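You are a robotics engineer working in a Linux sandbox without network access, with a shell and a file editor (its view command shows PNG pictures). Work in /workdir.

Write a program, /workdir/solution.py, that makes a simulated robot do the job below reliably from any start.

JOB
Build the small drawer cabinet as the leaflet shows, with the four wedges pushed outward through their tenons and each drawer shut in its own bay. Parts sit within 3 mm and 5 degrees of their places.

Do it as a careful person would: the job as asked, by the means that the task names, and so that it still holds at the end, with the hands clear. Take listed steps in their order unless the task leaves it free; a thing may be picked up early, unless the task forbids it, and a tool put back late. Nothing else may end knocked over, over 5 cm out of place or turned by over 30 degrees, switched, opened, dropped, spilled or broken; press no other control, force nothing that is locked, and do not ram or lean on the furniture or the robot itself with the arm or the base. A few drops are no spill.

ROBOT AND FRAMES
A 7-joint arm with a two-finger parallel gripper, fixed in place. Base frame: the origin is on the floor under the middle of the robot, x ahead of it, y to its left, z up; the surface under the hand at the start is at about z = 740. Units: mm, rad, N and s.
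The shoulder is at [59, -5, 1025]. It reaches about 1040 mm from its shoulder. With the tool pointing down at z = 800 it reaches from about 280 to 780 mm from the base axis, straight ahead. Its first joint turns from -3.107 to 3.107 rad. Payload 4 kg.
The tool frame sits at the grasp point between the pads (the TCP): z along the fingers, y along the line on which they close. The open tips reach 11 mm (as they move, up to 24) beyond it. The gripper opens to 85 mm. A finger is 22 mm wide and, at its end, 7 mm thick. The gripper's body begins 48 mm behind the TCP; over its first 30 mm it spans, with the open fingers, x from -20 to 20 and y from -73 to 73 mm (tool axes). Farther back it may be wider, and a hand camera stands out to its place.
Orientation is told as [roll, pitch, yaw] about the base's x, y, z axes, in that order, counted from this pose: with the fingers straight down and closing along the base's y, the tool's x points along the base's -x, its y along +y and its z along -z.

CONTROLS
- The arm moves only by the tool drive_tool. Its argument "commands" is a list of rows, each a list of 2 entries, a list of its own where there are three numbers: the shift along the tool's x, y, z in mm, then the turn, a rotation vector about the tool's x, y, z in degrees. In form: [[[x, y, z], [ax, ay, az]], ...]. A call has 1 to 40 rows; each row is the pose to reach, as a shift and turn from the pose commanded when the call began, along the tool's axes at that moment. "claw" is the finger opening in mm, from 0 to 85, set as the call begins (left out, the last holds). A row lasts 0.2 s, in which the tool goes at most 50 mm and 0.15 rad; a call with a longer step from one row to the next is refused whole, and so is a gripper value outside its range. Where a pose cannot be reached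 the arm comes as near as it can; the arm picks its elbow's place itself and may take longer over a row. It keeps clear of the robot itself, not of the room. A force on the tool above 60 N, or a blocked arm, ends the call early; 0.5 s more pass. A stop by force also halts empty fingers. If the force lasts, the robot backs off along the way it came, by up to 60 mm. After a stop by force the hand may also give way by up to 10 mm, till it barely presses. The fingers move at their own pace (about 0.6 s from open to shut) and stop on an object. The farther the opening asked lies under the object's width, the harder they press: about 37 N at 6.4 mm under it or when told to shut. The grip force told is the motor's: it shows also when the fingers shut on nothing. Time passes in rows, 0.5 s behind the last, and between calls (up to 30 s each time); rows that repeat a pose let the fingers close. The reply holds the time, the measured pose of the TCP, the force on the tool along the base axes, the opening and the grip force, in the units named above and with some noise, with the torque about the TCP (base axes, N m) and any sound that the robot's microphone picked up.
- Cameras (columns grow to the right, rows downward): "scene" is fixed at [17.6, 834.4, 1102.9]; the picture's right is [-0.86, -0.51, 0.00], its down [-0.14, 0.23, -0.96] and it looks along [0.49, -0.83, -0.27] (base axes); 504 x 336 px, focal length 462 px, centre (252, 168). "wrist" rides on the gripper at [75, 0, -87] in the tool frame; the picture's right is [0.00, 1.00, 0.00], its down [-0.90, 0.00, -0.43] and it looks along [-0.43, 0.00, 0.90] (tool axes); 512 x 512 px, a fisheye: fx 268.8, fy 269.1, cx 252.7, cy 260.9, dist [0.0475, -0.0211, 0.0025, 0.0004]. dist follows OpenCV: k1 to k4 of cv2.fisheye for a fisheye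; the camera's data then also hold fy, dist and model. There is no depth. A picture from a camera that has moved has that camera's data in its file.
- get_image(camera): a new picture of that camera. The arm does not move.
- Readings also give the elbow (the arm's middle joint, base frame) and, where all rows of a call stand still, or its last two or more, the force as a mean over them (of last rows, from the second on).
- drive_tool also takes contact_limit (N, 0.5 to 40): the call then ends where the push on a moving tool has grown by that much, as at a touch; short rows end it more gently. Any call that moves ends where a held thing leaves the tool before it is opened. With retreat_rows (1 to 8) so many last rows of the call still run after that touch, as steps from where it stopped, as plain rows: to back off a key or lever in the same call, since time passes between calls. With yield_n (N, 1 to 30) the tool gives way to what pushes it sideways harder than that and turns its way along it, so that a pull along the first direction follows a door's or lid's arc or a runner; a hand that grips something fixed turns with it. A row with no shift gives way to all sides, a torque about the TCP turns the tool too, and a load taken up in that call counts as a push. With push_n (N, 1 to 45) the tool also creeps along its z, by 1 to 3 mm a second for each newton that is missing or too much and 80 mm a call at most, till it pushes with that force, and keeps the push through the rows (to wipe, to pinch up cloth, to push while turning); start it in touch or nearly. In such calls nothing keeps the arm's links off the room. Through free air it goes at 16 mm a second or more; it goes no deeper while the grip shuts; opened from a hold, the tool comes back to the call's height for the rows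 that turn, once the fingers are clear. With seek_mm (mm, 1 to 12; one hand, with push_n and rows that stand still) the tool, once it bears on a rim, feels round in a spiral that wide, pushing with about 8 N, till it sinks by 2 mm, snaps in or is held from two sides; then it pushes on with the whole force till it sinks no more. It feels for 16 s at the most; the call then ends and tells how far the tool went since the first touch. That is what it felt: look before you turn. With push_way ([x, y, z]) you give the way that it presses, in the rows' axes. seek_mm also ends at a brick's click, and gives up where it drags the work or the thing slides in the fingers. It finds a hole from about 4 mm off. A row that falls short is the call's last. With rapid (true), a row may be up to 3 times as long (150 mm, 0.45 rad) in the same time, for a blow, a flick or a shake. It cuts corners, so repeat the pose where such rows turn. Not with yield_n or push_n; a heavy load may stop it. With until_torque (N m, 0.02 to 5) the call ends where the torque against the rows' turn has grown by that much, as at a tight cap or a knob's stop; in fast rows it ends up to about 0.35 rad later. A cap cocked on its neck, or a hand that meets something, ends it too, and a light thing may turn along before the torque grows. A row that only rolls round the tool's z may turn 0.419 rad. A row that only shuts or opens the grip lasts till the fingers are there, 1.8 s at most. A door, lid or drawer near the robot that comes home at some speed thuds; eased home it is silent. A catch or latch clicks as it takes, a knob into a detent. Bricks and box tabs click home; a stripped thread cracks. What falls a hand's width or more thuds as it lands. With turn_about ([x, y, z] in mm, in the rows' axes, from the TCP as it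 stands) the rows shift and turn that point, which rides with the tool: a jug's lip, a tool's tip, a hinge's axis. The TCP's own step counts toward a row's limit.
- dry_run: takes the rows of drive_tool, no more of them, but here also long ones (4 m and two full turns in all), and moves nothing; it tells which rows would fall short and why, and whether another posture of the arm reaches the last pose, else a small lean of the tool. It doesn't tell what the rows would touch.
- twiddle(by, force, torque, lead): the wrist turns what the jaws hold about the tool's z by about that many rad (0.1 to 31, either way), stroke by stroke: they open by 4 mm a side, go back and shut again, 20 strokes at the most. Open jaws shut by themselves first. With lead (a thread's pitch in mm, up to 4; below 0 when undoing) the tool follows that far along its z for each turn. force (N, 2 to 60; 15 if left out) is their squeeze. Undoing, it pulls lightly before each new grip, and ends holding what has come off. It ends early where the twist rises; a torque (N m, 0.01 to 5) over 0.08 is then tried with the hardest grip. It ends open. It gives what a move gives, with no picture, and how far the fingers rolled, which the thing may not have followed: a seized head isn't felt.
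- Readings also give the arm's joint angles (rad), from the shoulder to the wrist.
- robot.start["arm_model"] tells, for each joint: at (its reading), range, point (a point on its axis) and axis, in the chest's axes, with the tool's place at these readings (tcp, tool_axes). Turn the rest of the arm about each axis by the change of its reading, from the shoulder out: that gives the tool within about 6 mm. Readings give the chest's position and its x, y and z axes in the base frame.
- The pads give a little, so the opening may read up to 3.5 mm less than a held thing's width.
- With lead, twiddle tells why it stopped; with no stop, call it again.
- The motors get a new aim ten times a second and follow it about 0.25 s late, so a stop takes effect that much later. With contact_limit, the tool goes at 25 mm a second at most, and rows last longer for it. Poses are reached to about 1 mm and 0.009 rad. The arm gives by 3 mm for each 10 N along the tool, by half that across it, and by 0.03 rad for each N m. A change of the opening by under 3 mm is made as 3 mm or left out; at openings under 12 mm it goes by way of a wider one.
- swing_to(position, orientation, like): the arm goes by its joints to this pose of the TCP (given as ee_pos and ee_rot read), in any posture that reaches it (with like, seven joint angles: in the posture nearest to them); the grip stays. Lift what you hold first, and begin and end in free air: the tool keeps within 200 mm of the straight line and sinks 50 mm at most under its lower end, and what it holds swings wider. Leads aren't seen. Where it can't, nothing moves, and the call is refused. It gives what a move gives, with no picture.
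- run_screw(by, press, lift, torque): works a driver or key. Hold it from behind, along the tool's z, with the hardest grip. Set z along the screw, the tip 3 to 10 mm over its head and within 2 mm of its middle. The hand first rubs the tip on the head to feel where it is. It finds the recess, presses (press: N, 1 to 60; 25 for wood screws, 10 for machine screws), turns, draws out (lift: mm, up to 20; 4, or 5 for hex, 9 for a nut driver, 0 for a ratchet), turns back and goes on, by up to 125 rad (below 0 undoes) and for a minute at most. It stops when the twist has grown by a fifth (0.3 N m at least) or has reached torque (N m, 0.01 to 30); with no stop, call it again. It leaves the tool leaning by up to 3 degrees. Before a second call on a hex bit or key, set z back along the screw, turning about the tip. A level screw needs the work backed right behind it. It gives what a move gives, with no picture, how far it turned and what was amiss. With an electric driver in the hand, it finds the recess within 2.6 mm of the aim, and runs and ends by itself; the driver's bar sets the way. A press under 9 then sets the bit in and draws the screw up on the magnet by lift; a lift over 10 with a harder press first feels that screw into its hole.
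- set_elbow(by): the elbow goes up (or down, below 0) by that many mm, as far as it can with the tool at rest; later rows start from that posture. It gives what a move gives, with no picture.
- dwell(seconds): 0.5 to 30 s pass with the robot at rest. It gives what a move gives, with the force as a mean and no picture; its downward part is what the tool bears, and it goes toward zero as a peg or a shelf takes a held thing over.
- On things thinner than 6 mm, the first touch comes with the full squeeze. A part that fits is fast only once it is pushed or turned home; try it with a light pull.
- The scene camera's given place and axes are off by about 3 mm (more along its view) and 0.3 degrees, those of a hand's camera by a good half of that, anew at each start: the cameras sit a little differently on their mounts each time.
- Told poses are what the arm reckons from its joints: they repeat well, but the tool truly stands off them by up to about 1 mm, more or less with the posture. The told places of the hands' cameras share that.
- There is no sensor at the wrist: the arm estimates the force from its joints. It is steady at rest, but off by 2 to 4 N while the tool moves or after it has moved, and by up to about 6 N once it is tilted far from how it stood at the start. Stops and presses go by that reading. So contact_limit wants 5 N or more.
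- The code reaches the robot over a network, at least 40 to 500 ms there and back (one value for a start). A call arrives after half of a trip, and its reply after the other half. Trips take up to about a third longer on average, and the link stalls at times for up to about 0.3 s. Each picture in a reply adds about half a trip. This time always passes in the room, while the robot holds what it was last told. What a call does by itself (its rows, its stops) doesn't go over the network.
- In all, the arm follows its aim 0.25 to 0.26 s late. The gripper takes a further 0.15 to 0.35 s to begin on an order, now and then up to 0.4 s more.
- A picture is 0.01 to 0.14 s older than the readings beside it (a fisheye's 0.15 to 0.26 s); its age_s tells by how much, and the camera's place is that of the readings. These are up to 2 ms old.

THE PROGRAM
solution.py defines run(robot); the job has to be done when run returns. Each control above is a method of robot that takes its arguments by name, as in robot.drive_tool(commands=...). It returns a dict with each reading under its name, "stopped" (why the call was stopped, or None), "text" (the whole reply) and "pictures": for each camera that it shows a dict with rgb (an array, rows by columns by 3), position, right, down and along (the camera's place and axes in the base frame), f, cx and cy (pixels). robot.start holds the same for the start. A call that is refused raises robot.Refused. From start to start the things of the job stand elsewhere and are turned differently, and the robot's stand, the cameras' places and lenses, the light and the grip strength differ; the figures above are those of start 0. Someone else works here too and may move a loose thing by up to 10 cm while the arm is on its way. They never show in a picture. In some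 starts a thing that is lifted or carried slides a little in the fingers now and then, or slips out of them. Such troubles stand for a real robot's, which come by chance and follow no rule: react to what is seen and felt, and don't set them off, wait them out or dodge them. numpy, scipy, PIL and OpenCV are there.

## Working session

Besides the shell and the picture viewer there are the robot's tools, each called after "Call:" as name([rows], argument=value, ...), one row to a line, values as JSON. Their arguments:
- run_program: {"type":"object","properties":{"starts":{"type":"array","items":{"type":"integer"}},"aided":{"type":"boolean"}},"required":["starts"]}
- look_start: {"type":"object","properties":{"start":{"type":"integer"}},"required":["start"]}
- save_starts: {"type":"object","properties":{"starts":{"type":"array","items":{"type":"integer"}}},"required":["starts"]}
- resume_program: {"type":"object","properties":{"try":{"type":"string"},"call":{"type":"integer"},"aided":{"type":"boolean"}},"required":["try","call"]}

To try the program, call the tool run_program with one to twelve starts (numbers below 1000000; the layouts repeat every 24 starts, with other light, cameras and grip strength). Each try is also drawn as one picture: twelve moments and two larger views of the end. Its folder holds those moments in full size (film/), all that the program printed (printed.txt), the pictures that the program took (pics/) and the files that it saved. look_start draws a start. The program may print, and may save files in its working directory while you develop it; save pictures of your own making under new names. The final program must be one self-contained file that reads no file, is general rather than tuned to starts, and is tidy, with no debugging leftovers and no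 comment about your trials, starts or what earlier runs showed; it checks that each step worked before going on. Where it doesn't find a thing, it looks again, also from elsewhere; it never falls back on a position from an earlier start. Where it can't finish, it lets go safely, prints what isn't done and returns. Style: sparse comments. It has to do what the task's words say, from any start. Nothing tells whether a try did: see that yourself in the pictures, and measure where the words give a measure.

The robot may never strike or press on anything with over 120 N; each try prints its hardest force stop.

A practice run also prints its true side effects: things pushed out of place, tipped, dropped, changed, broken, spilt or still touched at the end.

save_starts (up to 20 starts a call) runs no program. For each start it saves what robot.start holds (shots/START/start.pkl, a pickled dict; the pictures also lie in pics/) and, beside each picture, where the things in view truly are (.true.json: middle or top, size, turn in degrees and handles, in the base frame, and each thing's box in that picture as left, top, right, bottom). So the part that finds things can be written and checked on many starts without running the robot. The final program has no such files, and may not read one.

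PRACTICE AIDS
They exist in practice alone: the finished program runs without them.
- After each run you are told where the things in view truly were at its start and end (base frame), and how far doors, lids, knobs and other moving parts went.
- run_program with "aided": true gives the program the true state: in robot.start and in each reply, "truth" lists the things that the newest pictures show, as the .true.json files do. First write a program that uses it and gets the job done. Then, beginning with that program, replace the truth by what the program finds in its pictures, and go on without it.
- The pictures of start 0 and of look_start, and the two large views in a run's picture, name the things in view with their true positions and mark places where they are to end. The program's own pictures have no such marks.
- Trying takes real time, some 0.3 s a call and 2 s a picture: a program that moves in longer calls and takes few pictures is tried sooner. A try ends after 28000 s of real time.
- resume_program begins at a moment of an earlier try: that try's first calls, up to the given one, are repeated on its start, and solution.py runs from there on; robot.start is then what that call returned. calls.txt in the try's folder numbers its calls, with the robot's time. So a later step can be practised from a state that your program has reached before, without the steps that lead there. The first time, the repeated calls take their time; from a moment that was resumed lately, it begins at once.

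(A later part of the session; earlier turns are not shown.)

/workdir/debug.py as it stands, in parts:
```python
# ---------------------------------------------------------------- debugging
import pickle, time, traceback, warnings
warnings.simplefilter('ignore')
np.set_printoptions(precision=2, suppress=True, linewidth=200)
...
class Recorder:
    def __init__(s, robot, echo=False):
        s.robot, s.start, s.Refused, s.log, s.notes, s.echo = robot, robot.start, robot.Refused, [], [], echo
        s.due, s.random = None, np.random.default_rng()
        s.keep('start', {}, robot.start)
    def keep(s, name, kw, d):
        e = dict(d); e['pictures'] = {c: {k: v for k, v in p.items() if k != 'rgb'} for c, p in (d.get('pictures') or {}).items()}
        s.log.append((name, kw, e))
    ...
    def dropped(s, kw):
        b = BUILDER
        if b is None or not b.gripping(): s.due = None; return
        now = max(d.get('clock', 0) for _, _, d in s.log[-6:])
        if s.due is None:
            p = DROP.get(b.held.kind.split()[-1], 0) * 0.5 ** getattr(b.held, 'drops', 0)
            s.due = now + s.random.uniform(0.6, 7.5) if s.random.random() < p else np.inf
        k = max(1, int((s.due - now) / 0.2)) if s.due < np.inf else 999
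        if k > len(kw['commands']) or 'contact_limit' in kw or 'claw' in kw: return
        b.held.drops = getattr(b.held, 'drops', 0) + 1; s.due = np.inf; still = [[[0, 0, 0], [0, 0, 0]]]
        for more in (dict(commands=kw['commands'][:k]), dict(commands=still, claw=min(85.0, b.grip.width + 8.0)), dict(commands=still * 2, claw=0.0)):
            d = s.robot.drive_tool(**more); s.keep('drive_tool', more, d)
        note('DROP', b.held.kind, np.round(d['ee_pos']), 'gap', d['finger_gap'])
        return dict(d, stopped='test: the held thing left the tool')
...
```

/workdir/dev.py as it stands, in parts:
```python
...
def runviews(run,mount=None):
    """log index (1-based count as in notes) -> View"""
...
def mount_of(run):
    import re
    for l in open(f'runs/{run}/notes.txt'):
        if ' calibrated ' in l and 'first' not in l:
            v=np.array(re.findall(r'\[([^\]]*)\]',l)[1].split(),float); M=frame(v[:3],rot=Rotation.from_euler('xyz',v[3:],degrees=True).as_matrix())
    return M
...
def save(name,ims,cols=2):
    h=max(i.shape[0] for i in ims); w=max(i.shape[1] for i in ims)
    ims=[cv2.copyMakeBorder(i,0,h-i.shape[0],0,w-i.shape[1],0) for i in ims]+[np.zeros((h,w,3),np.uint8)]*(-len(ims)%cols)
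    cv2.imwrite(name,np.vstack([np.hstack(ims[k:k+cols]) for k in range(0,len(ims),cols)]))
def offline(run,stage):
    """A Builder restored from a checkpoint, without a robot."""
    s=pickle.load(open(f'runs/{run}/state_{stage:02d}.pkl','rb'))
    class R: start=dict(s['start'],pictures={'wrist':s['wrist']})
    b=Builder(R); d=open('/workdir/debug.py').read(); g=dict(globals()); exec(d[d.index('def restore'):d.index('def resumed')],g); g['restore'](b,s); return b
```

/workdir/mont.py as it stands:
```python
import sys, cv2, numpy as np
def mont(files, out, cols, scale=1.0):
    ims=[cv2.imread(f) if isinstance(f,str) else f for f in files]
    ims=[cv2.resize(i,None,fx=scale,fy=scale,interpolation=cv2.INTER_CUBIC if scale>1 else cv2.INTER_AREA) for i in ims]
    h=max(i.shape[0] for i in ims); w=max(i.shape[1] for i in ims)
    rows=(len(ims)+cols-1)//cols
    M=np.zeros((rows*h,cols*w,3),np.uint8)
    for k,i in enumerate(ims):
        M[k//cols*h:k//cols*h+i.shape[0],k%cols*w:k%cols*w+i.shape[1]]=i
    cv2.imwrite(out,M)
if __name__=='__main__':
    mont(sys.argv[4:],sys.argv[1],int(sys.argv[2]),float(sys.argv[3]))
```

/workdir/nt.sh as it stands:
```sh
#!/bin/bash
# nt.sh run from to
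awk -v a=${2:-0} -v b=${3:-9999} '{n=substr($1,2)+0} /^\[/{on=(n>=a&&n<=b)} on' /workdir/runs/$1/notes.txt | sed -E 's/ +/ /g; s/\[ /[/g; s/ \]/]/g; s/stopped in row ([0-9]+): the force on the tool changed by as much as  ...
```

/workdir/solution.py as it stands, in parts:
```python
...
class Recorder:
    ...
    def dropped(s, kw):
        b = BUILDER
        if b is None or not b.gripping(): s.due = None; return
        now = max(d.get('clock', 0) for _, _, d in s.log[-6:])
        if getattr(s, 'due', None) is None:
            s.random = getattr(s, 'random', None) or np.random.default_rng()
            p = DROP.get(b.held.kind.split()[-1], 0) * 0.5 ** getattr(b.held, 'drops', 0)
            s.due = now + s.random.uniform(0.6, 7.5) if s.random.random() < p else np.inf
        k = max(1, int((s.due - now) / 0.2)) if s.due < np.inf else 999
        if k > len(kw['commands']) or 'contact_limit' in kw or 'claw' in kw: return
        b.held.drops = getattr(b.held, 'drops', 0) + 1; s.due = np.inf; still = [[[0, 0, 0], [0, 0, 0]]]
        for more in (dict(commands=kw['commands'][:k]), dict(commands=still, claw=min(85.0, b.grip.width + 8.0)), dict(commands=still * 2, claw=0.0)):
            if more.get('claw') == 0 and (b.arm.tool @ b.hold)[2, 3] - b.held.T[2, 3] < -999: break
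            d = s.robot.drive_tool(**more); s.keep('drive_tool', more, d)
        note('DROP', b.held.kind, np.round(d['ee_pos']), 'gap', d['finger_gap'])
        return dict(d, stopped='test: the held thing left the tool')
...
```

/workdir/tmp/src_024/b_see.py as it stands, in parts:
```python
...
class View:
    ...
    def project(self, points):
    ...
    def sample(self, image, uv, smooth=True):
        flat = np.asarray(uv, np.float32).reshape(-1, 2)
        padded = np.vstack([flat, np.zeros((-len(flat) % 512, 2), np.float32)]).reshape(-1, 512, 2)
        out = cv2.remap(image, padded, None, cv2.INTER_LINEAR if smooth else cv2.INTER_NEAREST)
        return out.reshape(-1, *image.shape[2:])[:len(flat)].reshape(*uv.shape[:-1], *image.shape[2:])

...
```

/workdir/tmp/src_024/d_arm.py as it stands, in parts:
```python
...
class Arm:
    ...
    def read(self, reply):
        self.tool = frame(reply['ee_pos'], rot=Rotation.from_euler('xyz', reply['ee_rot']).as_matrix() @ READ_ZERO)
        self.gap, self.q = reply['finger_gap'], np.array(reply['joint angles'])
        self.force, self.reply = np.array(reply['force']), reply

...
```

Call:
run_program(starts=[0,1,2,3,4,5,6,7,8,9,10,11], aided=true)

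```text
start 0: the program ran to its end; ended at 77 s after 33 calls; force stops 0; side effects: kc wedge0 is still touched; picture: runs/025_start0/film.png
truly, at the start (base frame, mm): cabinet plinth middle [522.0, -30.0, 752.0], turned -90.0 degrees; left cabinet side middle [574.0, 382.0, 850.0], turned -90.0 degrees; right cabinet side middle [574.0, 332.0, 850.0], turned -90.0 degrees; white back panel middle [647.0, -30.0, 822.0], turned -90.0 degrees; brown divider middle [574.0, 280.0, 775.0], turned -90.0 degrees; brown divider middle [574.0, 236.0, 775.0], turned -90.0 degrees; brown divider middle [574.0, 192.0, 775.0], turned -90.0 degrees; brown divider middle [574.0, 148.0, 775.0], turned -90.0 degrees; lipped shelf middle [433.0, -275.0, 751.0], turned 92.0 degrees; lipped shelf middle [548.0, -369.0, 751.0], turned 88.0 degrees; crested top board middle [662.0, -288.0, 769.0], turned -91.0 degrees; dark wedge middle [410.0, 36.0, 748.0], turned 96.0 degrees; dark wedge middle [725.0, 121.0, 748.0], turned -51.0 degrees; dark wedge middle [395.0, -30.0, 748.0], turned 23.0 degrees; dark wedge middle [600.0, -9.0, 748.0], turned -88.0 degrees; blue drawer middle [474.0, 407.0, 760.0], turned 176.0 degrees
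truly, at the end (base frame, mm): cabinet plinth middle [522.0, -30.0, 752.0], turned -90.0 degrees; left cabinet side middle [574.0, 382.0, 850.0], turned -90.0 degrees; right cabinet side middle [574.0, 332.0, 850.0], turned -90.0 degrees; white back panel middle [647.0, -30.0, 822.0], turned -90.0 degrees; brown divider middle [574.0, 280.0, 775.0], turned -90.0 degrees; brown divider middle [574.0, 236.0, 775.0], turned -90.0 degrees; brown divider middle [574.0, 192.0, 775.0], turned -90.0 degrees; brown divider middle [574.0, 148.0, 775.0], turned -90.0 degrees; lipped shelf middle [433.0, -275.0, 751.0], turned 92.0 degrees; lipped shelf middle [548.0, -369.0, 751.0], turned 88.0 degrees; crested top board middle [662.0, -288.0, 769.0], turned -91.0 degrees; dark wedge middle [410.0, 36.0, 748.0], turned 96.0 degrees; dark wedge middle [725.0, 121.0, 748.0], turned -51.0 degrees; dark wedge middle [395.0, -30.0, 748.0], turned 23.0 degrees; dark wedge middle [600.0, -9.0, 748.0], turned -88.0 degrees; blue drawer middle [474.0, 407.0, 760.0], turned 176.0 degrees
.random() < p else np.inf
                                                ^^^^^^^^^^^^^^^
AttributeError: 'function' object has no attribute 'random'

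start 1: the program ran to its end; ended at 73 s after 33 calls; force stops 0; side effects: kc wedge1 is still touched; picture: runs/025_start1/film.png
truly, at the start (base frame, mm): cabinet plinth middle [546.0, 126.0, 752.0], turned -44.0 degrees; left cabinet side middle [277.0, 464.0, 850.0], turned -45.0 degrees; right cabinet side middle [312.0, 429.0, 850.0], turned -45.0 degrees; white back panel middle [620.0, 224.0, 822.0], turned -45.0 degrees; brown divider middle [349.0, 392.0, 775.0], turned -45.0 degrees; brown divider middle [380.0, 361.0, 775.0], turned -45.0 degrees; brown divider middle [411.0, 330.0, 775.0], turned -45.0 degrees; brown divider middle [443.0, 298.0, 775.0], turned -45.0 degrees; lipped shelf middle [685.0, -150.0, 751.0], turned -40.0 degrees; lipped shelf middle [736.0, -54.0, 751.0], turned -45.0 degrees; crested top board middle [833.0, 27.0, 769.0], turned -45.0 degrees; dark wedge middle [388.0, 212.0, 748.0], turned 125.0 degrees; dark wedge middle [443.0, 83.0, 748.0], turned -60.0 degrees; dark wedge middle [479.0, 14.0, 748.0], turned 48.0 degrees; dark wedge middle [560.0, -66.0, 748.0], turned -145.0 degrees; blue drawer middle [176.0, 436.0, 760.0], turned -134.0 degrees
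truly, at the end (base frame, mm): cabinet plinth middle [546.0, 126.0, 752.0], turned -44.0 degrees; left cabinet side middle [277.0, 464.0, 850.0], turned -45.0 degrees; right cabinet side middle [312.0, 429.0, 850.0], turned -45.0 degrees; white back panel middle [620.0, 224.0, 822.0], turned -45.0 degrees; brown divider middle [349.0, 392.0, 775.0], turned -45.0 degrees; brown divider middle [380.0, 361.0, 775.0], turned -45.0 degrees; brown divider middle [411.0, 330.0, 775.0], turned -45.0 degrees; brown divider middle [443.0, 298.0, 775.0], turned -45.0 degrees; lipped shelf middle [685.0, -150.0, 751.0], turned -40.0 degrees; lipped shelf middle [736.0, -54.0, 751.0], turned -45.0 degrees; crested top board middle [833.0, 27.0, 769.0], turned -45.0 degrees; dark wedge middle [388.0, 212.0, 748.0], turned 125.0 degrees; dark wedge middle [443.0, 83.0, 748.0], turned -61.0 degrees; dark wedge middle [479.0, 14.0, 748.0], turned 48.0 degrees; dark wedge middle [560.0, -66.0, 748.0], turned -145.0 degrees; blue drawer middle [176.0, 436.0, 760.0], turned -134.0 degrees
.random() < p else np.inf
                                                ^^^^^^^^^^^^^^^
AttributeError: 'function' object has no attribute 'random'

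start 2: the program ran to its end; ended at 91 s after 36 calls; force stops 0; side effects: kc plinth is still touched; picture: runs/025_start2/film.png
truly, at the start (base frame, mm): cabinet plinth middle [532.0, 277.0, 752.0], turned -45.0 degrees; left cabinet side middle [277.0, 605.0, 850.0], turned -45.0 degrees; right cabinet side middle [313.0, 570.0, 850.0], turned -45.0 degrees; white back panel middle [620.0, 366.0, 822.0], turned -45.0 degrees; brown divider middle [349.0, 533.0, 775.0], turned -45.0 degrees; brown divider middle [380.0, 502.0, 775.0], turned -45.0 degrees; brown divider middle [412.0, 471.0, 775.0], turned -45.0 degrees; brown divider middle [443.0, 440.0, 775.0], turned -45.0 degrees; lipped shelf middle [711.0, -64.0, 751.0], turned 127.0 degrees; lipped shelf middle [723.0, 97.0, 751.0], turned -45.0 degrees; crested top board middle [859.0, 125.0, 769.0], turned -45.0 degrees; dark wedge middle [575.0, 348.0, 748.0], turned 139.0 degrees; dark wedge middle [614.0, 67.0, 748.0], turned -20.0 degrees; dark wedge middle [428.0, 225.0, 748.0], turned -27.0 degrees; dark wedge middle [507.0, 120.0, 748.0], turned -35.0 degrees; blue drawer middle [166.0, 554.0, 760.0], turned -148.0 degrees
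truly, at the end (base frame, mm): cabinet plinth middle [501.0, 273.0, 752.0], turned -45.0 degrees; left cabinet side middle [277.0, 605.0, 850.0], turned -45.0 degrees; right cabinet side middle [313.0, 570.0, 850.0], turned -45.0 degrees; white back panel middle [620.0, 366.0, 822.0], turned -45.0 degrees; brown divider middle [349.0, 533.0, 775.0], turned -45.0 degrees; brown divider middle [380.0, 502.0, 775.0], turned -45.0 degrees; brown divider middle [412.0, 471.0, 775.0], turned -45.0 degrees; brown divider middle [443.0, 440.0, 775.0], turned -45.0 degrees; lipped shelf middle [711.0, -64.0, 751.0], turned 127.0 degrees; lipped shelf middle [723.0, 97.0, 751.0], turned -45.0 degrees; crested top board middle [859.0, 125.0, 769.0], turned -45.0 degrees; dark wedge middle [575.0, 348.0, 748.0], turned 139.0 degrees; dark wedge middle [614.0, 67.0, 748.0], turned -20.0 degrees; dark wedge middle [428.0, 225.0, 748.0], turned -27.0 degrees; dark wedge middle [507.0, 120.0, 748.0], turned -35.0 degrees; blue drawer middle [166.0, 554.0, 760.0], turned -148.0 degrees
.random() < p else np.inf
                                                ^^^^^^^^^^^^^^^
AttributeError: 'function' object has no attribute 'random'

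start 3: the program ran to its end; ended at 70 s after 30 calls; force stops 0; side effects: kc plinth is still touched; picture: runs/025_start3/film.png
truly, at the start (base frame, mm): cabinet plinth middle [583.0, 216.0, 752.0], turned -46.0 degrees; left cabinet side middle [312.0, 499.0, 850.0], turned -45.0 degrees; right cabinet side middle [348.0, 464.0, 850.0], turned -45.0 degrees; white back panel middle [655.0, 260.0, 822.0], turned -45.0 degrees; brown divider middle [385.0, 427.0, 775.0], turned -45.0 degrees; brown divider middle [416.0, 396.0, 775.0], turned -45.0 degrees; brown divider middle [447.0, 365.0, 775.0], turned -45.0 degrees; brown divider middle [478.0, 334.0, 775.0], turned -45.0 degrees; lipped shelf middle [758.0, -166.0, 751.0], turned 146.0 degrees; lipped shelf middle [794.0, -5.0, 751.0], turned -43.0 degrees; crested top board middle [917.0, 78.0, 769.0], turned -38.0 degrees; dark wedge middle [542.0, 83.0, 748.0], turned 149.0 degrees; dark wedge middle [473.0, 72.0, 748.0], turned -84.0 degrees; dark wedge middle [636.0, -69.0, 748.0], turned 147.0 degrees; blue drawer middle [204.0, 362.0, 760.0], turned 154.0 degrees; red drawer middle [301.0, 320.0, 760.0], turned -35.0 degrees
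truly, at the end (base frame, mm): cabinet plinth middle [583.0, 216.0, 752.0], turned -46.0 degrees; left cabinet side middle [312.0, 499.0, 850.0], turned -45.0 degrees; right cabinet side middle [348.0, 464.0, 850.0], turned -45.0 degrees; white back panel middle [655.0, 260.0, 822.0], turned -45.0 degrees; brown divider middle [385.0, 427.0, 775.0], turned -45.0 degrees; brown divider middle [416.0, 396.0, 775.0], turned -45.0 degrees; brown divider middle [447.0, 365.0, 775.0], turned -45.0 degrees; brown divider middle [478.0, 334.0, 775.0], turned -45.0 degrees; lipped shelf middle [758.0, -166.0, 751.0], turned 146.0 degrees; lipped shelf middle [794.0, -5.0, 751.0], turned -43.0 degrees; crested top board middle [917.0, 78.0, 769.0], turned -38.0 degrees; dark wedge middle [542.0, 83.0, 748.0], turned 149.0 degrees; dark wedge middle [473.0, 72.0, 748.0], turned -84.0 degrees; blue drawer middle [204.0, 362.0, 760.0], turned 154.0 degrees; red drawer middle [301.0, 320.0, 760.0], turned -35.0 degrees; yellow drawer middle [402.0, 229.0, 760.0], turned 64.0 degrees
.random() < p else np.inf
                                                ^^^^^^^^^^^^^^^
AttributeError: 'function' object has no attribute 'random'

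start 4: the program ran to its end; ended at 560 s after 391 calls; force stops 0; side effects: none; picture: runs/025_start4/film.png
truly, at the start (base frame, mm): cabinet plinth middle [614.0, 230.0, 752.0], turned 128.0 degrees; left cabinet side middle [383.0, 570.0, 850.0], turned -45.0 degrees; right cabinet side middle [419.0, 535.0, 850.0], turned -45.0 degrees; white back panel middle [726.0, 330.0, 822.0], turned -45.0 degrees; brown divider middle [455.0, 498.0, 775.0], turned -45.0 degrees; brown divider middle [486.0, 467.0, 775.0], turned -45.0 degrees; brown divider middle [518.0, 436.0, 775.0], turned -45.0 degrees; brown divider middle [549.0, 404.0, 775.0], turned -45.0 degrees; lipped shelf middle [756.0, -25.0, 751.0], turned -54.0 degrees; lipped shelf middle [849.0, 59.0, 751.0], turned -44.0 degrees; crested top board middle [939.0, 133.0, 769.0], turned -45.0 degrees; dark wedge middle [533.0, 161.0, 748.0], turned -62.0 degrees; dark wedge middle [735.0, 242.0, 748.0], turned 136.0 degrees; dark wedge middle [602.0, 81.0, 748.0], turned 160.0 degrees; blue drawer middle [282.0, 460.0, 760.0], turned -116.0 degrees; red drawer middle [360.0, 387.0, 760.0], turned 136.0 degrees
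truly, at the end (base frame, mm): cabinet plinth middle [614.0, 230.0, 752.0], turned 128.0 degrees; left cabinet side middle [383.0, 570.0, 850.0], turned -45.0 degrees; right cabinet side middle [419.0, 535.0, 850.0], turned -45.0 degrees; white back panel middle [726.0, 330.0, 822.0], turned -45.0 degrees; brown divider middle [455.0, 498.0, 775.0], turned -45.0 degrees; brown divider middle [486.0, 467.0, 775.0], turned -45.0 degrees; brown divider middle [518.0, 436.0, 775.0], turned -45.0 degrees; brown divider middle [549.0, 404.0, 775.0], turned -45.0 degrees; lipped shelf middle [756.0, -25.0, 751.0], turned -54.0 degrees; lipped shelf middle [849.0, 59.0, 751.0], turned -44.0 degrees; crested top board middle [939.0, 133.0, 769.0], turned -45.0 degrees; dark wedge middle [533.0, 161.0, 748.0], turned -62.0 degrees; dark wedge middle [735.0, 242.0, 748.0], turned 136.0 degrees; dark wedge middle [856.0, 372.0, 748.0], turned -142.0 degrees; dark wedge middle [602.0, 81.0, 748.0], turned 160.0 degrees; blue drawer middle [282.0, 460.0, 760.0], turned -116.0 degrees
Stopped: not found: wedge. Not done: right side, left side, back, bottom divider, bottom divider, lower shelf, lower divider, upper shelf, upper divider, top, wedge, wedge, wedge, wedge, blue drawer, red drawer, yellow drawer

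start 5: the program ran to its end; ended at 63 s after 27 calls; force stops 0; side effects: kc plinth is still touched; picture: runs/025_start5/film.png
truly, at the start (base frame, mm): cabinet plinth middle [583.0, 243.0, 752.0], turned -61.0 degrees; left cabinet side middle [313.0, 570.0, 850.0], turned -45.0 degrees; right cabinet side middle [348.0, 535.0, 850.0], turned -45.0 degrees; white back panel middle [655.0, 330.0, 822.0], turned -45.0 degrees; brown divider middle [385.0, 498.0, 775.0], turned -45.0 degrees; brown divider middle [416.0, 467.0, 775.0], turned -45.0 degrees; brown divider middle [447.0, 436.0, 775.0], turned -45.0 degrees; brown divider middle [478.0, 404.0, 775.0], turned -45.0 degrees; lipped shelf middle [703.0, -20.0, 751.0], turned -45.0 degrees; lipped shelf middle [769.0, 52.0, 751.0], turned -45.0 degrees; crested top board middle [899.0, 91.0, 769.0], turned -42.0 degrees; dark wedge middle [524.0, 44.0, 748.0], turned -38.0 degrees; dark wedge middle [502.0, 123.0, 748.0], turned -68.0 degrees; dark wedge middle [430.0, 218.0, 748.0], turned -113.0 degrees; blue drawer middle [191.0, 566.0, 760.0], turned 49.0 degrees; red drawer middle [256.0, 440.0, 760.0], turned -101.0 degrees
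truly, at the end (base frame, mm): cabinet plinth middle [583.0, 243.0, 752.0], turned -61.0 degrees; left cabinet side middle [313.0, 570.0, 850.0], turned -45.0 degrees; right cabinet side middle [348.0, 535.0, 850.0], turned -45.0 degrees; white back panel middle [655.0, 330.0, 822.0], turned -45.0 degrees; brown divider middle [385.0, 498.0, 775.0], turned -45.0 degrees; brown divider middle [416.0, 467.0, 775.0], turned -45.0 degrees; brown divider middle [447.0, 436.0, 775.0], turned -45.0 degrees; brown divider middle [478.0, 404.0, 775.0], turned -45.0 degrees; lipped shelf middle [703.0, -20.0, 751.0], turned -45.0 degrees; lipped shelf middle [769.0, 52.0, 751.0], turned -45.0 degrees; crested top board middle [899.0, 91.0, 769.0], turned -42.0 degrees; dark wedge middle [524.0, 44.0, 748.0], turned -38.0 degrees; dark wedge middle [502.0, 123.0, 748.0], turned -68.0 degrees; dark wedge middle [430.0, 218.0, 748.0], turned -113.0 degrees; blue drawer middle [191.0, 566.0, 760.0], turned 49.0 degrees; red drawer middle [256.0, 440.0, 760.0], turned -101.0 degrees
.random() < p else np.inf
                                                ^^^^^^^^^^^^^^^
AttributeError: 'function' object has no attribute 'random'

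start 6: the program ran to its end; ended at 302 s after 136 calls; force stops 0; side effects: none; picture: runs/025_start6/film.png
truly, at the start (base frame, mm): cabinet plinth middle [551.0, 256.0, 752.0], turned -38.0 degrees; left cabinet side middle [277.0, 605.0, 850.0], turned -45.0 degrees; right cabinet side middle [313.0, 570.0, 850.0], turned -45.0 degrees; white back panel middle [620.0, 366.0, 822.0], turned -45.0 degrees; brown divider middle [349.0, 533.0, 775.0], turned -45.0 degrees; brown divider middle [380.0, 502.0, 775.0], turned -45.0 degrees; brown divider middle [412.0, 471.0, 775.0], turned -45.0 degrees; brown divider middle [443.0, 440.0, 775.0], turned -45.0 degrees; lipped shelf middle [651.0, -1.0, 751.0], turned -47.0 degrees; lipped shelf middle [784.0, 36.0, 751.0], turned -33.0 degrees; crested top board middle [890.0, 128.0, 769.0], turned 135.0 degrees; dark wedge middle [569.0, 515.0, 748.0], turned 108.0 degrees; dark wedge middle [514.0, 121.0, 748.0], turned -58.0 degrees; dark wedge middle [435.0, 210.0, 748.0], turned 128.0 degrees; blue drawer middle [155.0, 532.0, 760.0], turned -87.0 degrees; red drawer middle [286.0, 425.0, 760.0], turned -40.0 degrees
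truly, at the end (base frame, mm): cabinet plinth middle [551.0, 256.0, 752.0], turned -38.0 degrees; left cabinet side middle [277.0, 605.0, 850.0], turned -45.0 degrees; right cabinet side middle [313.0, 570.0, 850.0], turned -45.0 degrees; white back panel middle [620.0, 366.0, 822.0], turned -45.0 degrees; brown divider middle [349.0, 533.0, 775.0], turned -45.0 degrees; brown divider middle [380.0, 502.0, 775.0], turned -45.0 degrees; brown divider middle [412.0, 471.0, 775.0], turned -45.0 degrees; brown divider middle [443.0, 440.0, 775.0], turned -45.0 degrees; lipped shelf middle [651.0, -1.0, 751.0], turned -47.0 degrees; lipped shelf middle [784.0, 36.0, 751.0], turned -33.0 degrees; crested top board middle [890.0, 128.0, 769.0], turned 135.0 degrees; dark wedge middle [569.0, 515.0, 748.0], turned 108.0 degrees; dark wedge middle [514.0, 121.0, 748.0], turned -58.0 degrees; dark wedge middle [435.0, 210.0, 748.0], turned 128.0 degrees; dark wedge middle [670.0, 412.0, 748.0], turned -167.0 degrees; blue drawer middle [155.0, 532.0, 760.0], turned -87.0 degrees
solution.py:1767: UserWarning: Gimbal lock detected. Setting third angle to zero since it is not possible to uniquely determine all angles.
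  if self.examine(thing, upright):
Stopped: there is no way to move the wedge on. Not done: right side, left side, back, bottom divider, bottom divider, lower shelf, lower divider, upper shelf, upper divider, top, wedge, wedge, wedge, wedge, blue drawer, red drawer, yellow drawer

start 7: the program ran to its end; ended at 189 s after 77 calls; force stops 0; side effects: kc wedge3 is still touched; picture: runs/025_start7/film.png
truly, at the start (base frame, mm): cabinet plinth middle [301.0, 314.0, 752.0], turned 141.0 degrees; left cabinet side middle [65.0, 676.0, 850.0], turned -45.0 degrees; right cabinet side middle [100.0, 641.0, 850.0], turned -45.0 degrees; white back panel middle [408.0, 436.0, 822.0], turned -45.0 degrees; brown divider middle [137.0, 604.0, 775.0], turned -45.0 degrees; brown divider middle [168.0, 573.0, 775.0], turned -45.0 degrees; brown divider middle [199.0, 542.0, 775.0], turned -45.0 degrees; brown divider middle [230.0, 511.0, 775.0], turned -45.0 degrees; lipped shelf middle [460.0, 72.0, 751.0], turned -46.0 degrees; lipped shelf middle [536.0, 162.0, 751.0], turned -49.0 degrees; crested top board middle [651.0, 246.0, 769.0], turned -53.0 degrees; dark wedge middle [141.0, 409.0, 748.0], turned -104.0 degrees; dark wedge middle [47.0, 404.0, 748.0], turned 132.0 degrees; dark wedge middle [200.0, 278.0, 748.0], turned -28.0 degrees; dark wedge middle [451.0, 293.0, 748.0], turned -34.0 degrees; blue drawer middle [-99.0, 601.0, 760.0], turned -110.0 degrees
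truly, at the end (base frame, mm): cabinet plinth middle [301.0, 314.0, 752.0], turned 141.0 degrees; left cabinet side middle [65.0, 676.0, 850.0], turned -45.0 degrees; right cabinet side middle [100.0, 641.0, 850.0], turned -45.0 degrees; white back panel middle [408.0, 436.0, 822.0], turned -45.0 degrees; brown divider middle [137.0, 604.0, 775.0], turned -45.0 degrees; brown divider middle [168.0, 573.0, 775.0], turned -45.0 degrees; brown divider middle [199.0, 542.0, 775.0], turned -45.0 degrees; brown divider middle [230.0, 511.0, 775.0], turned -45.0 degrees; lipped shelf middle [460.0, 72.0, 751.0], turned -46.0 degrees; lipped shelf middle [536.0, 162.0, 751.0], turned -49.0 degrees; crested top board middle [651.0, 246.0, 769.0], turned -53.0 degrees; dark wedge middle [47.0, 404.0, 748.0], turned 132.0 degrees; dark wedge middle [200.0, 278.0, 748.0], turned -28.0 degrees; dark wedge middle [452.0, 293.0, 748.0], turned -34.0 degrees; blue drawer middle [-99.0, 601.0, 760.0], turned -110.0 degrees; red drawer middle [369.0, 672.0, 760.0], turned 117.0 degrees
.random() < p else np.inf
                                                ^^^^^^^^^^^^^^^
AttributeError: 'function' object has no attribute 'random'

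start 8: the program ran to its end; ended at 55 s after 29 calls; force stops 0; side effects: kc plinth is still touched; picture: runs/025_start8/film.png
truly, at the start (base frame, mm): cabinet plinth middle [568.0, 248.0, 752.0], turned -47.0 degrees; left cabinet side middle [312.0, 570.0, 850.0], turned -45.0 degrees; right cabinet side middle [348.0, 535.0, 850.0], turned -45.0 degrees; white back panel middle [655.0, 330.0, 822.0], turned -45.0 degrees; brown divider middle [385.0, 498.0, 775.0], turned -45.0 degrees; brown divider middle [416.0, 467.0, 775.0], turned -45.0 degrees; brown divider middle [447.0, 436.0, 775.0], turned -45.0 degrees; brown divider middle [478.0, 405.0, 775.0], turned -45.0 degrees; lipped shelf middle [693.0, -12.0, 751.0], turned -49.0 degrees; lipped shelf middle [775.0, 62.0, 751.0], turned -41.0 degrees; crested top board middle [886.0, 170.0, 769.0], turned -62.0 degrees; dark wedge middle [423.0, 253.0, 748.0], turned -149.0 degrees; dark wedge middle [621.0, -47.0, 748.0], turned 115.0 degrees; dark wedge middle [541.0, 139.0, 748.0], turned 99.0 degrees; dark wedge middle [498.0, 93.0, 748.0], turned -53.0 degrees; blue drawer middle [169.0, 549.0, 760.0], turned -114.0 degrees
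truly, at the end (base frame, mm): cabinet plinth middle [568.0, 248.0, 752.0], turned -46.0 degrees; left cabinet side middle [312.0, 570.0, 850.0], turned -45.0 degrees; right cabinet side middle [348.0, 535.0, 850.0], turned -45.0 degrees; white back panel middle [655.0, 330.0, 822.0], turned -45.0 degrees; brown divider middle [385.0, 498.0, 775.0], turned -45.0 degrees; brown divider middle [416.0, 467.0, 775.0], turned -45.0 degrees; brown divider middle [447.0, 436.0, 775.0], turned -45.0 degrees; brown divider middle [478.0, 405.0, 775.0], turned -45.0 degrees; lipped shelf middle [693.0, -12.0, 751.0], turned -49.0 degrees; lipped shelf middle [775.0, 62.0, 751.0], turned -41.0 degrees; crested top board middle [886.0, 170.0, 769.0], turned -62.0 degrees; dark wedge middle [423.0, 253.0, 748.0], turned -149.0 degrees; dark wedge middle [621.0, -47.0, 748.0], turned 115.0 degrees; dark wedge middle [541.0, 139.0, 748.0], turned 99.0 degrees; dark wedge middle [498.0, 93.0, 748.0], turned -53.0 degrees; blue drawer middle [169.0, 549.0, 760.0], turned -114.0 degrees
.random() < p else np.inf
                                                ^^^^^^^^^^^^^^^
AttributeError: 'function' object has no attribute 'random'

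start 9: the program ran to its end; ended at 82 s after 32 calls; force stops 0; side effects: kc wedge3 is still touched; picture: runs/025_start9/film.png
truly, at the start (base frame, mm): cabinet plinth middle [506.0, 314.0, 752.0], turned -44.0 degrees; left cabinet side middle [242.0, 641.0, 850.0], turned -45.0 degrees; right cabinet side middle [277.0, 605.0, 850.0], turned -45.0 degrees; white back panel middle [585.0, 401.0, 822.0], turned -45.0 degrees; brown divider middle [314.0, 569.0, 775.0], turned -45.0 degrees; brown divider middle [345.0, 537.0, 775.0], turned -45.0 degrees; brown divider middle [376.0, 506.0, 775.0], turned -45.0 degrees; brown divider middle [407.0, 475.0, 775.0], turned -45.0 degrees; lipped shelf middle [626.0, 35.0, 751.0], turned -34.0 degrees; lipped shelf middle [714.0, 130.0, 751.0], turned -40.0 degrees; crested top board middle [776.0, 244.0, 769.0], turned -46.0 degrees; dark wedge middle [171.0, 523.0, 748.0], turned -133.0 degrees; dark wedge middle [480.0, 189.0, 748.0], turned 85.0 degrees; dark wedge middle [203.0, 430.0, 748.0], turned 81.0 degrees; dark wedge middle [420.0, 269.0, 748.0], turned 100.0 degrees; blue drawer middle [405.0, 692.0, 760.0], turned 4.0 degrees
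truly, at the end (base frame, mm): cabinet plinth middle [506.0, 314.0, 752.0], turned -44.0 degrees; left cabinet side middle [242.0, 641.0, 850.0], turned -45.0 degrees; right cabinet side middle [277.0, 605.0, 850.0], turned -45.0 degrees; white back panel middle [585.0, 401.0, 822.0], turned -45.0 degrees; brown divider middle [314.0, 569.0, 775.0], turned -45.0 degrees; brown divider middle [345.0, 537.0, 775.0], turned -45.0 degrees; brown divider middle [376.0, 506.0, 775.0], turned -45.0 degrees; brown divider middle [407.0, 475.0, 775.0], turned -45.0 degrees; lipped shelf middle [626.0, 35.0, 751.0], turned -34.0 degrees; lipped shelf middle [714.0, 130.0, 751.0], turned -40.0 degrees; crested top board middle [776.0, 244.0, 769.0], turned -46.0 degrees; dark wedge middle [171.0, 523.0, 748.0], turned -133.0 degrees; dark wedge middle [480.0, 189.0, 748.0], turned 85.0 degrees; dark wedge middle [203.0, 430.0, 748.0], turned 81.0 degrees; dark wedge middle [420.0, 269.0, 748.0], turned 100.0 degrees; blue drawer middle [405.0, 692.0, 760.0], turned 4.0 degrees
.random() < p else np.inf
                                                ^^^^^^^^^^^^^^^
AttributeError: 'function' object has no attribute 'random'

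start 10: the program ran to its end; ended at 77 s after 34 calls; force stops 0; side effects: kc wedge2 is still touched; picture: runs/025_start10/film.png
truly, at the start (base frame, mm): cabinet plinth middle [601.0, 216.0, 752.0], turned -42.0 degrees; left cabinet side middle [348.0, 535.0, 850.0], turned -45.0 degrees; right cabinet side middle [383.0, 499.0, 850.0], turned -45.0 degrees; white back panel middle [691.0, 295.0, 822.0], turned -45.0 degrees; brown divider middle [420.0, 463.0, 775.0], turned -45.0 degrees; brown divider middle [451.0, 431.0, 775.0], turned -45.0 degrees; brown divider middle [482.0, 400.0, 775.0], turned -45.0 degrees; brown divider middle [513.0, 369.0, 775.0], turned -45.0 degrees; lipped shelf middle [730.0, -60.0, 751.0], turned -45.0 degrees; lipped shelf middle [802.0, 3.0, 751.0], turned -46.0 degrees; crested top board middle [945.0, 45.0, 769.0], turned -48.0 degrees; dark wedge middle [540.0, 130.0, 748.0], turned 165.0 degrees; dark wedge middle [549.0, 45.0, 748.0], turned -36.0 degrees; dark wedge middle [773.0, 144.0, 748.0], turned -41.0 degrees; dark wedge middle [441.0, 164.0, 748.0], turned 56.0 degrees; blue drawer middle [221.0, 450.0, 760.0], turned -34.0 degrees
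truly, at the end (base frame, mm): cabinet plinth middle [601.0, 216.0, 752.0], turned -42.0 degrees; left cabinet side middle [348.0, 535.0, 850.0], turned -45.0 degrees; right cabinet side middle [383.0, 499.0, 850.0], turned -45.0 degrees; white back panel middle [691.0, 295.0, 822.0], turned -45.0 degrees; brown divider middle [420.0, 463.0, 775.0], turned -45.0 degrees; brown divider middle [451.0, 431.0, 775.0], turned -45.0 degrees; brown divider middle [482.0, 400.0, 775.0], turned -45.0 degrees; brown divider middle [513.0, 369.0, 775.0], turned -45.0 degrees; lipped shelf middle [730.0, -60.0, 751.0], turned -45.0 degrees; lipped shelf middle [802.0, 3.0, 751.0], turned -46.0 degrees; crested top board middle [945.0, 45.0, 769.0], turned -48.0 degrees; dark wedge middle [540.0, 130.0, 748.0], turned 165.0 degrees; dark wedge middle [549.0, 45.0, 748.0], turned -36.0 degrees; dark wedge middle [774.0, 145.0, 748.0], turned -41.0 degrees; dark wedge middle [441.0, 164.0, 748.0], turned 56.0 degrees; blue drawer middle [221.0, 450.0, 760.0], turned -34.0 degrees
.random() < p else np.inf
                                                ^^^^^^^^^^^^^^^
AttributeError: 'function' object has no attribute 'random'

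start 11: the program ran to its end; ended at 81 s after 36 calls; force stops 0; side effects: kc plinth is still touched; picture: runs/025_start11/film.png
truly, at the start (base frame, mm): cabinet plinth middle [571.0, 267.0, 752.0], turned -46.0 degrees; left cabinet side middle [312.0, 570.0, 850.0], turned -45.0 degrees; right cabinet side middle [348.0, 535.0, 850.0], turned -45.0 degrees; white back panel middle [655.0, 330.0, 822.0], turned -45.0 degrees; brown divider middle [385.0, 498.0, 775.0], turned -45.0 degrees; brown divider middle [416.0, 467.0, 775.0], turned -45.0 degrees; brown divider middle [447.0, 436.0, 775.0], turned -45.0 degrees; brown divider middle [478.0, 405.0, 775.0], turned -45.0 degrees; lipped shelf middle [701.0, -39.0, 751.0], turned -37.0 degrees; lipped shelf middle [782.0, 59.0, 751.0], turned -46.0 degrees; crested top board middle [935.0, 105.0, 769.0], turned 137.0 degrees; dark wedge middle [329.0, 404.0, 748.0], turned -156.0 degrees; dark wedge middle [611.0, 85.0, 748.0], turned -175.0 degrees; dark wedge middle [498.0, 186.0, 748.0], turned 47.0 degrees; blue drawer middle [185.0, 510.0, 760.0], turned -38.0 degrees; red drawer middle [564.0, 524.0, 760.0], turned -24.0 degrees
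truly, at the end (base frame, mm): cabinet plinth middle [609.0, 237.0, 752.0], turned -46.0 degrees; left cabinet side middle [312.0, 570.0, 850.0], turned -45.0 degrees; right cabinet side middle [348.0, 535.0, 850.0], turned -45.0 degrees; white back panel middle [655.0, 330.0, 822.0], turned -45.0 degrees; brown divider middle [385.0, 498.0, 775.0], turned -45.0 degrees; brown divider middle [416.0, 467.0, 775.0], turned -45.0 degrees; brown divider middle [447.0, 436.0, 775.0], turned -45.0 degrees; brown divider middle [478.0, 405.0, 775.0], turned -45.0 degrees; lipped shelf middle [701.0, -39.0, 751.0], turned -37.0 degrees; lipped shelf middle [782.0, 59.0, 751.0], turned -46.0 degrees; crested top board middle [935.0, 105.0, 769.0], turned 137.0 degrees; dark wedge middle [329.0, 404.0, 748.0], turned -156.0 degrees; dark wedge middle [611.0, 85.0, 748.0], turned -175.0 degrees; dark wedge middle [498.0, 186.0, 748.0], turned 47.0 degrees; blue drawer middle [185.0, 510.0, 760.0], turned -38.0 degrees; red drawer middle [564.0, 524.0, 760.0], turned -24.0 degrees
.random() < p else np.inf
                                                ^^^^^^^^^^^^^^^
AttributeError: 'function' object has no attribute 'random'
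```

```bash
cd /workdir && python3 - <<'E'
s=open('/workdir/debug.py').read()
s=s.replace("        s.keep('start', {}, robot.start)","        s.due, s.random = None, np.random.default_rng()\n        s.keep('start', {}, robot.start)")
s=s.replace("            s.random = getattr(s, 'random', None) or np.random.default_rng()\n","").replace("if getattr(s, 'due', None) is None:","if s.due is None:")
s=s.replace("            if more.get('claw') == 0 and (b.arm.tool @ b.hold)[2, 3] - b.held.T[2, 3] < -999: break\n","")
s=s.replace("import pickle, time, traceback","import pickle, time, traceback, warnings\nwarnings.simplefilter('ignore')")
open('/workdir/debug.py','w').write(s)
E
W=200 ./nt.sh 025_start4 0 60; echo; W=230 ./nt.sh 025_start6 10 90
```

```text
[4 9] calibrated 0.93 [0.22 1.65 1.46 0.08 -0.01 -0.05]
[8 14] find kit [(0.63, 0.65, 2719), (0.47, 0.17, 247), (0.45, 0.14, 865), (0.44, 0.08, 491), (0.42, 0.15, 855), (0.41, 0.25, 2800), (0.39, 0.25, 1486), (0.37, 0.12, 347)]
[16 25] find plinth [(0.9, 0.64, 1002), (0.87, 0.92, 1008), (0.49, 0.52, 882)]
[18 28] follow plinth 0.96 336 [0.25 0.91 -0.83 0 0 0.08] err [-0 0.7 -1.1] 0 t0
[18 28] inspect plinth 0.96 0.17 err [-0 0.7 -1.1] 0 t0
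[18 28] height 738.9213064276285
[18 28] find top [(0.92, 0.92, 797), (0.53, 0.26, 804), (0.52, 0.39, 680)]
[18 28] find shelf [(0.92, 0.8, 617), (0.85, 0.82, 753), (0.49, 0.42, 562), (0.47, 0.37, 616)]
[18 28] find blue drawer [(0.97, 0.67, 562)]
[18 28] find red drawer [(0.79, 0.72, 629)]
[18 28] find yellow drawer [(0.92, 0.76, 654), (0.36, 0.32, 134)]
[18 28] find wedge [(0.95, 0.76, 200), (0.94, 0.84, 200), (0.89, 0.72, 240), (0.45, 0.25, 252), (0.43, 0.25, 242), (0.42, 0.22, 216)]
[26 44] find wedge [(0.31, 0.24, 212)]
[34 53] find wedge [(0.36, 0.29, 216), (0.32, 0.24, 240), (0.29, 0.25, 212)]
[44 66] find wedge [(0.36, 0.29, 216), (0.32, 0.24, 240), (0.29, 0.25, 212)]
[52 76] find wedge [(0.79, 0.22, 216), (0.73, 0.23, 252), (0.71, 0.23, 252)]
[52 76] TROUBLE not found: wedge ['survey', 'hunt']
[56 82] find kit [(0.64, 0.66, 2737), (0.48, 0.17, 247), (0.45, 0.14, 869), (0.44, 0.25, 2692), (0.43, 0.09, 533), (0.42, 0.13, 1004), (0.41, 0.24, 1489), (0.37, 0.11, 371)]

[16 25] find plinth [(0.95, 0.56, 1008), (0.87, 0.84, 1008), (0.53, 0.19, 970)]
[18 28] follow plinth 0.9 336 [-0.24 -0.53 0.45 0 0 -0.03] err [-0.6 0.2 -1.2] 0 t0
[18 28] inspect plinth 0.9 0.05 err [-0.6 0.2 -1.2] 0 t0
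[20 34] follow plinth 0.88 336 [-0.37 -0.23 -0.22 0 0 0.12] err [-1 0.3 -1.4] 0 t0
[20 34] inspect plinth 0.87 0.18 err [-0.8 0.2 -1.4] 0 t0
[20 34] height 738.5997936671154
[20 34] find top [(0.96, 0.82, 804), (0.57, 0.13, 804), (0.56, 0.28, 739)]
[20 34] find shelf [(0.93, 0.66, 803), (0.92, 0.72, 797), (0.68, 0.33, 432), (0.51, 0.36, 783)]
[20 34] find blue drawer [(0.95, 0.6, 603)]
[20 34] find red drawer [(0.84, 0.64, 597)]
[20 34] find yellow drawer [(0.81, 0.59, 564), (0.42, 0.29, 257), (0.29, 0.26, 537)]
[20 34] find wedge [(0.98, 0.59, 140), (0.95, 0.62, 200), (0.9, 0.57, 216), (0.72, 0.65, 251), (0.49, 0.24, 72), (0.38, 0.23, 84)]
[20 34] left side [-117 0 24 0 0 0.] err [0.3 0.7 0.5] -0 t0
[20 34] right side [-67 0 24 0 0 0.] err [-0.4 0.3 0.5] -0 t0
[20 34] back [295 73 6 0 0 0.] err [0 -0.4 -0.5] -0 t0
[20 34] divider [-15 0 10 0 0 0.] err [0.4 0.5 -0.5] -0 t0
[20 34] divider [29 0 10 0 0 0.] err [0.5 0.3 -0.5] -0 t0
[20 34] divider [73 0 10 0 0 0.] err [-0.5 0.2 -0.5] -0 t0
[20 34] divider [117 0 10 0 0 0.] err [-0.4 0.1 -0.5] -0 t0
[20 34] plinth [323.06 -53.74 0 0 0 7.15] err [-0.8 0.2 0.] 0 t0
[20 34] top [653.56 95.55 0 0 0 -0.41] err [-0.7 -0.2 0.] 180 t0
[20 34] shelf [576.24 -163.63 0 0 0 -2.28] err [0.3 0.4 0.5] -0 t0
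[20 34] shelf [643.37 -43.88 0 0 0 12.01] err [-0.6 0.5 0.5] -0 t0
[20 34] blue drawer [-146.3 -132.52 0 0 0 -42.75] err [-0.2 0.5 0.] -1 t0
[20 34] red drawer [16.47 -113.12 0 0 0 4.6] err [0.4 0.2 0.] -0 t0
[20 34] yellow drawer [143.27 -122.93 0 0 0 -3.86] 
[20 34] wedge [274.07 -167.55 0 0 0 82.56] err [0 0.5 0.] -0 t0
[20 34] wedge [152.83 142.71 0 0 0 63.51] err [-0.1 0.5 0.] 0 t0
[20 34] wedge [296.21 141.66 0 0 0 146.11] true?
[20 34] wedge [393.52 -173.37 0 0 0 -101.79] err [1.3 0.9 0.] 1 t0
[22 45] follow wedge 0.63 68 [0.59 0.1 0 0 0 -0.1] err [0.4 0.9 0.] -1 t0
[22 45] follow wedge 0.68 84 [0.78 -0.7 0 0 0 -0.61] err [0.2 1 0.] 1 t0
[22 45] inspect wedge 0.62 0.09 err [0.4 1 0.] -1 t0
[24 54] follow wedge 0.5 68 [-1.13 0.93 0 0 0 0.6] err [-1.4 1 0.] 1 t0
[24 54] follow wedge 0.56 72 [1.46 2.56 0 0 0 -0.28] err [-3.3 2.2 0.] -2 t0
[24 54] inspect wedge 0.5 0.01 err [-0.8 -0.9 0.] -171 t0
[25 56] elbow 38 0 [0.6 1.18 -0.77 0.84 1.02 1.12 2.15] [0.85 1.07 0.02 0.86 0.21 0.93 2.47] [0.08 0.25 0.27 -0.08 0.12 -0.21]
[28 68] follow wedge 0.57 68 [1.23 -0.56 0 0 0 -0.45] err [-0.1 0.9 0.] 1 t0
[28 68] inspect wedge 0.46 0.06 err [-0.3 1 0.] 0 t0
[29 71] elbow 41 8 [1.34 1.18 0.82 0.98 -0.47 1.05 -1.03] [1.19 1.1 0.39 0.97 -0.01 1 -1.27] [0.11 0.02 0.01 0.03 0.08 0.]
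[31 76] follow wedge 0.5 68 [-0.67 -0.6 0 0 0 0.26] err [-0.5 0.1 0.] 1 t0
[31 76] follow wedge 0.59 72 [-0.85 -0.79 0 0 0 1.02] err [-2.4 1.6 0.] -1 t0
[31 76] inspect wedge 0.41 0.06 err [-0.3 0.4 0.] 1 t0
[31 76] TROUBLE (gone) wedge
[32 79] elbow 19 0 [1.01 1.08 0.59 0.94 -0.66 0.93 -2.81] [0.84 1.04 0.13 0.93 -0.16 0.84 -3.06] [-0.51 -0.2 -0.21 -0.1 0.1 -0.03]
[34 84] locate wedge 2 [(0.71, 0.6, 0.9, 0, 0), (0.68, 0.56, 0.9, 0, 0)]
[38 96] locate wedge 2 [(0.42, 0.43, 0.2, 0, 0), (0.39, 0.4, 0.1, 0, 0)]
[38 96] examine [(0.42, 0.43, 0.2, [569.0, 516.0, 740.0, 0.0, 0.0, 18.0]), (0.39, 0.4, 0.1, [569.0, 515.0, 740.0, 0.0, 0.0, -162.0])] err [0 1 0.] -0 t0
[39 98] elbow 37 1 [0.6 1.17 -0.75 0.85 1.01 1.1 2.14] [0.81 1.07 -0.09 0.87 0.33 0.93 2.4] [0.09 0.48 -0.24 -0.01 -0.21 -0.04]
[41 100] locate wedge 0 []
[49 114] locate wedge 2 [(0.47, 0.48, 0.2, 0, 0), (0.46, 0.48, 0.2, 0, 0)]
[54 128] locate wedge 0 []
[54 128] examine [] []
[55 131] elbow 32 1 [0.16 0.9 0.72 1.46 -1.04 1.09 -1.3] [-0.14 0.81 0.16 1.44 -0.6 0.85 -1.57] [-0.13 -0.18 -0.59 -0.12 0 -0.1]
[63 143] locate wedge 2 [(0.41, 0.71, 0.0, 0, 0), (0.4, 0.72, 0.0, 0, 0)]
[73 156] locate wedge 2 [(0.41, 0.71, 0.0, 0, 0), (0.4, 0.72, 0.0, 0, 0)]
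[81 167] locate wedge 4 [(0.43, 0.71, 0.0, 0, 0), (0.41, 0.71, 0.0, 0, 0), (0.31, 0.21, 0.4, 0, 0), (0.29, 0.2, 0.4, 0, 0)]
[85 181] locate wedge 4 [(0.43, 0.7, 0.0, 0, 0), (0.37, 0.62, 0.0, 0, 0), (0.35, 0.19, 0.8, 0, 0), (0.29, 0.17, 0.7, 0, 0)]
[85 181] examine [(0.43, 0.7, 0.0, [281.0, 457.0, 740.0, 0.0, 0.0, 140.0]), (0.37, 0.62, 0.0, [268.0, 442.0, 740.0, 0.0, 0.0, -40.0])] true?
[86 184] elbow 38 1 [0.85 0.87 -0.72 1.6 0.97 1.18 0.74] [1.21 0.73 -0.09 1.62 0.53 0.92 1.06] [-0.03 0.03 -0.01 -0.02 -0.08 0.02]
```

```bash
cd /workdir && ./r - <<'E'
from dev import *
ims=[]
for run,p,ks in (('025_start4',(856,372,748),None),('025_start6',(569,515,748),[24,28,31,34,36,38])):
    V,L=runviews(run,mount_of(run)); p=np.array(p,float)
    if ks is None:
        ks=[k for k in V if k<54 and V[k].sample(V[k].open,V[k].project(p[None]),False)[0]]
        ks=sorted(sorted(ks,key=lambda k:np.linalg.norm(V[k].eye-p))[:6])
    print(ks)
    for k in ks:
        v=V[k]; uv=v.project(p); print(k,np.round(v.eye),round(np.linalg.norm(v.eye-p)),uv.round())
        x0,y0=np.clip(uv-70,0,512-140).astype(int)
        im=cv2.resize((255*(v.rgb[y0:y0+140,x0:x0+140,::-1]/255)**0.75).astype(np.uint8),None,fx=2,fy=2,interpolation=cv2.INTER_CUBIC)
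        cv2.circle(im,tuple(((uv-(x0,y0))*2).astype(int).tolist()),40 if run[-1]=='4' else 110,(0,255,0),1); ims.append(im)
save('tmp/a.png',ims,6)
E
```

```text
[22, 24, 26, 40, 42, 48]
22 [ 599.  440. 1157.] 488 [382. 153.]
24 [ 706.  256. 1157.] 451 [221. 131.]
26 [ 747.  107. 1158.] 500 [110. 158.]
40 [ 577.  305. 1112.] 463 [303. 178.]
42 [ 640.  157. 1113.] 475 [164. 185.]
48 [ 701.  167. 1096.] 432 [130.   7.]
[24, 28, 31, 34, 36, 38]
24 [504. 497. 881.] 149 [250. 174.]
28 [534. 525. 893.] 150 [253. 168.]
31 [521. 469. 882.] 150 [248. 173.]
34 [ 500.  498. 1063.] 323 [252. 175.]
36 [586. 511. 896.] 149 [252. 171.]
38 [502. 498. 881.] 150 [249. 174.]
```

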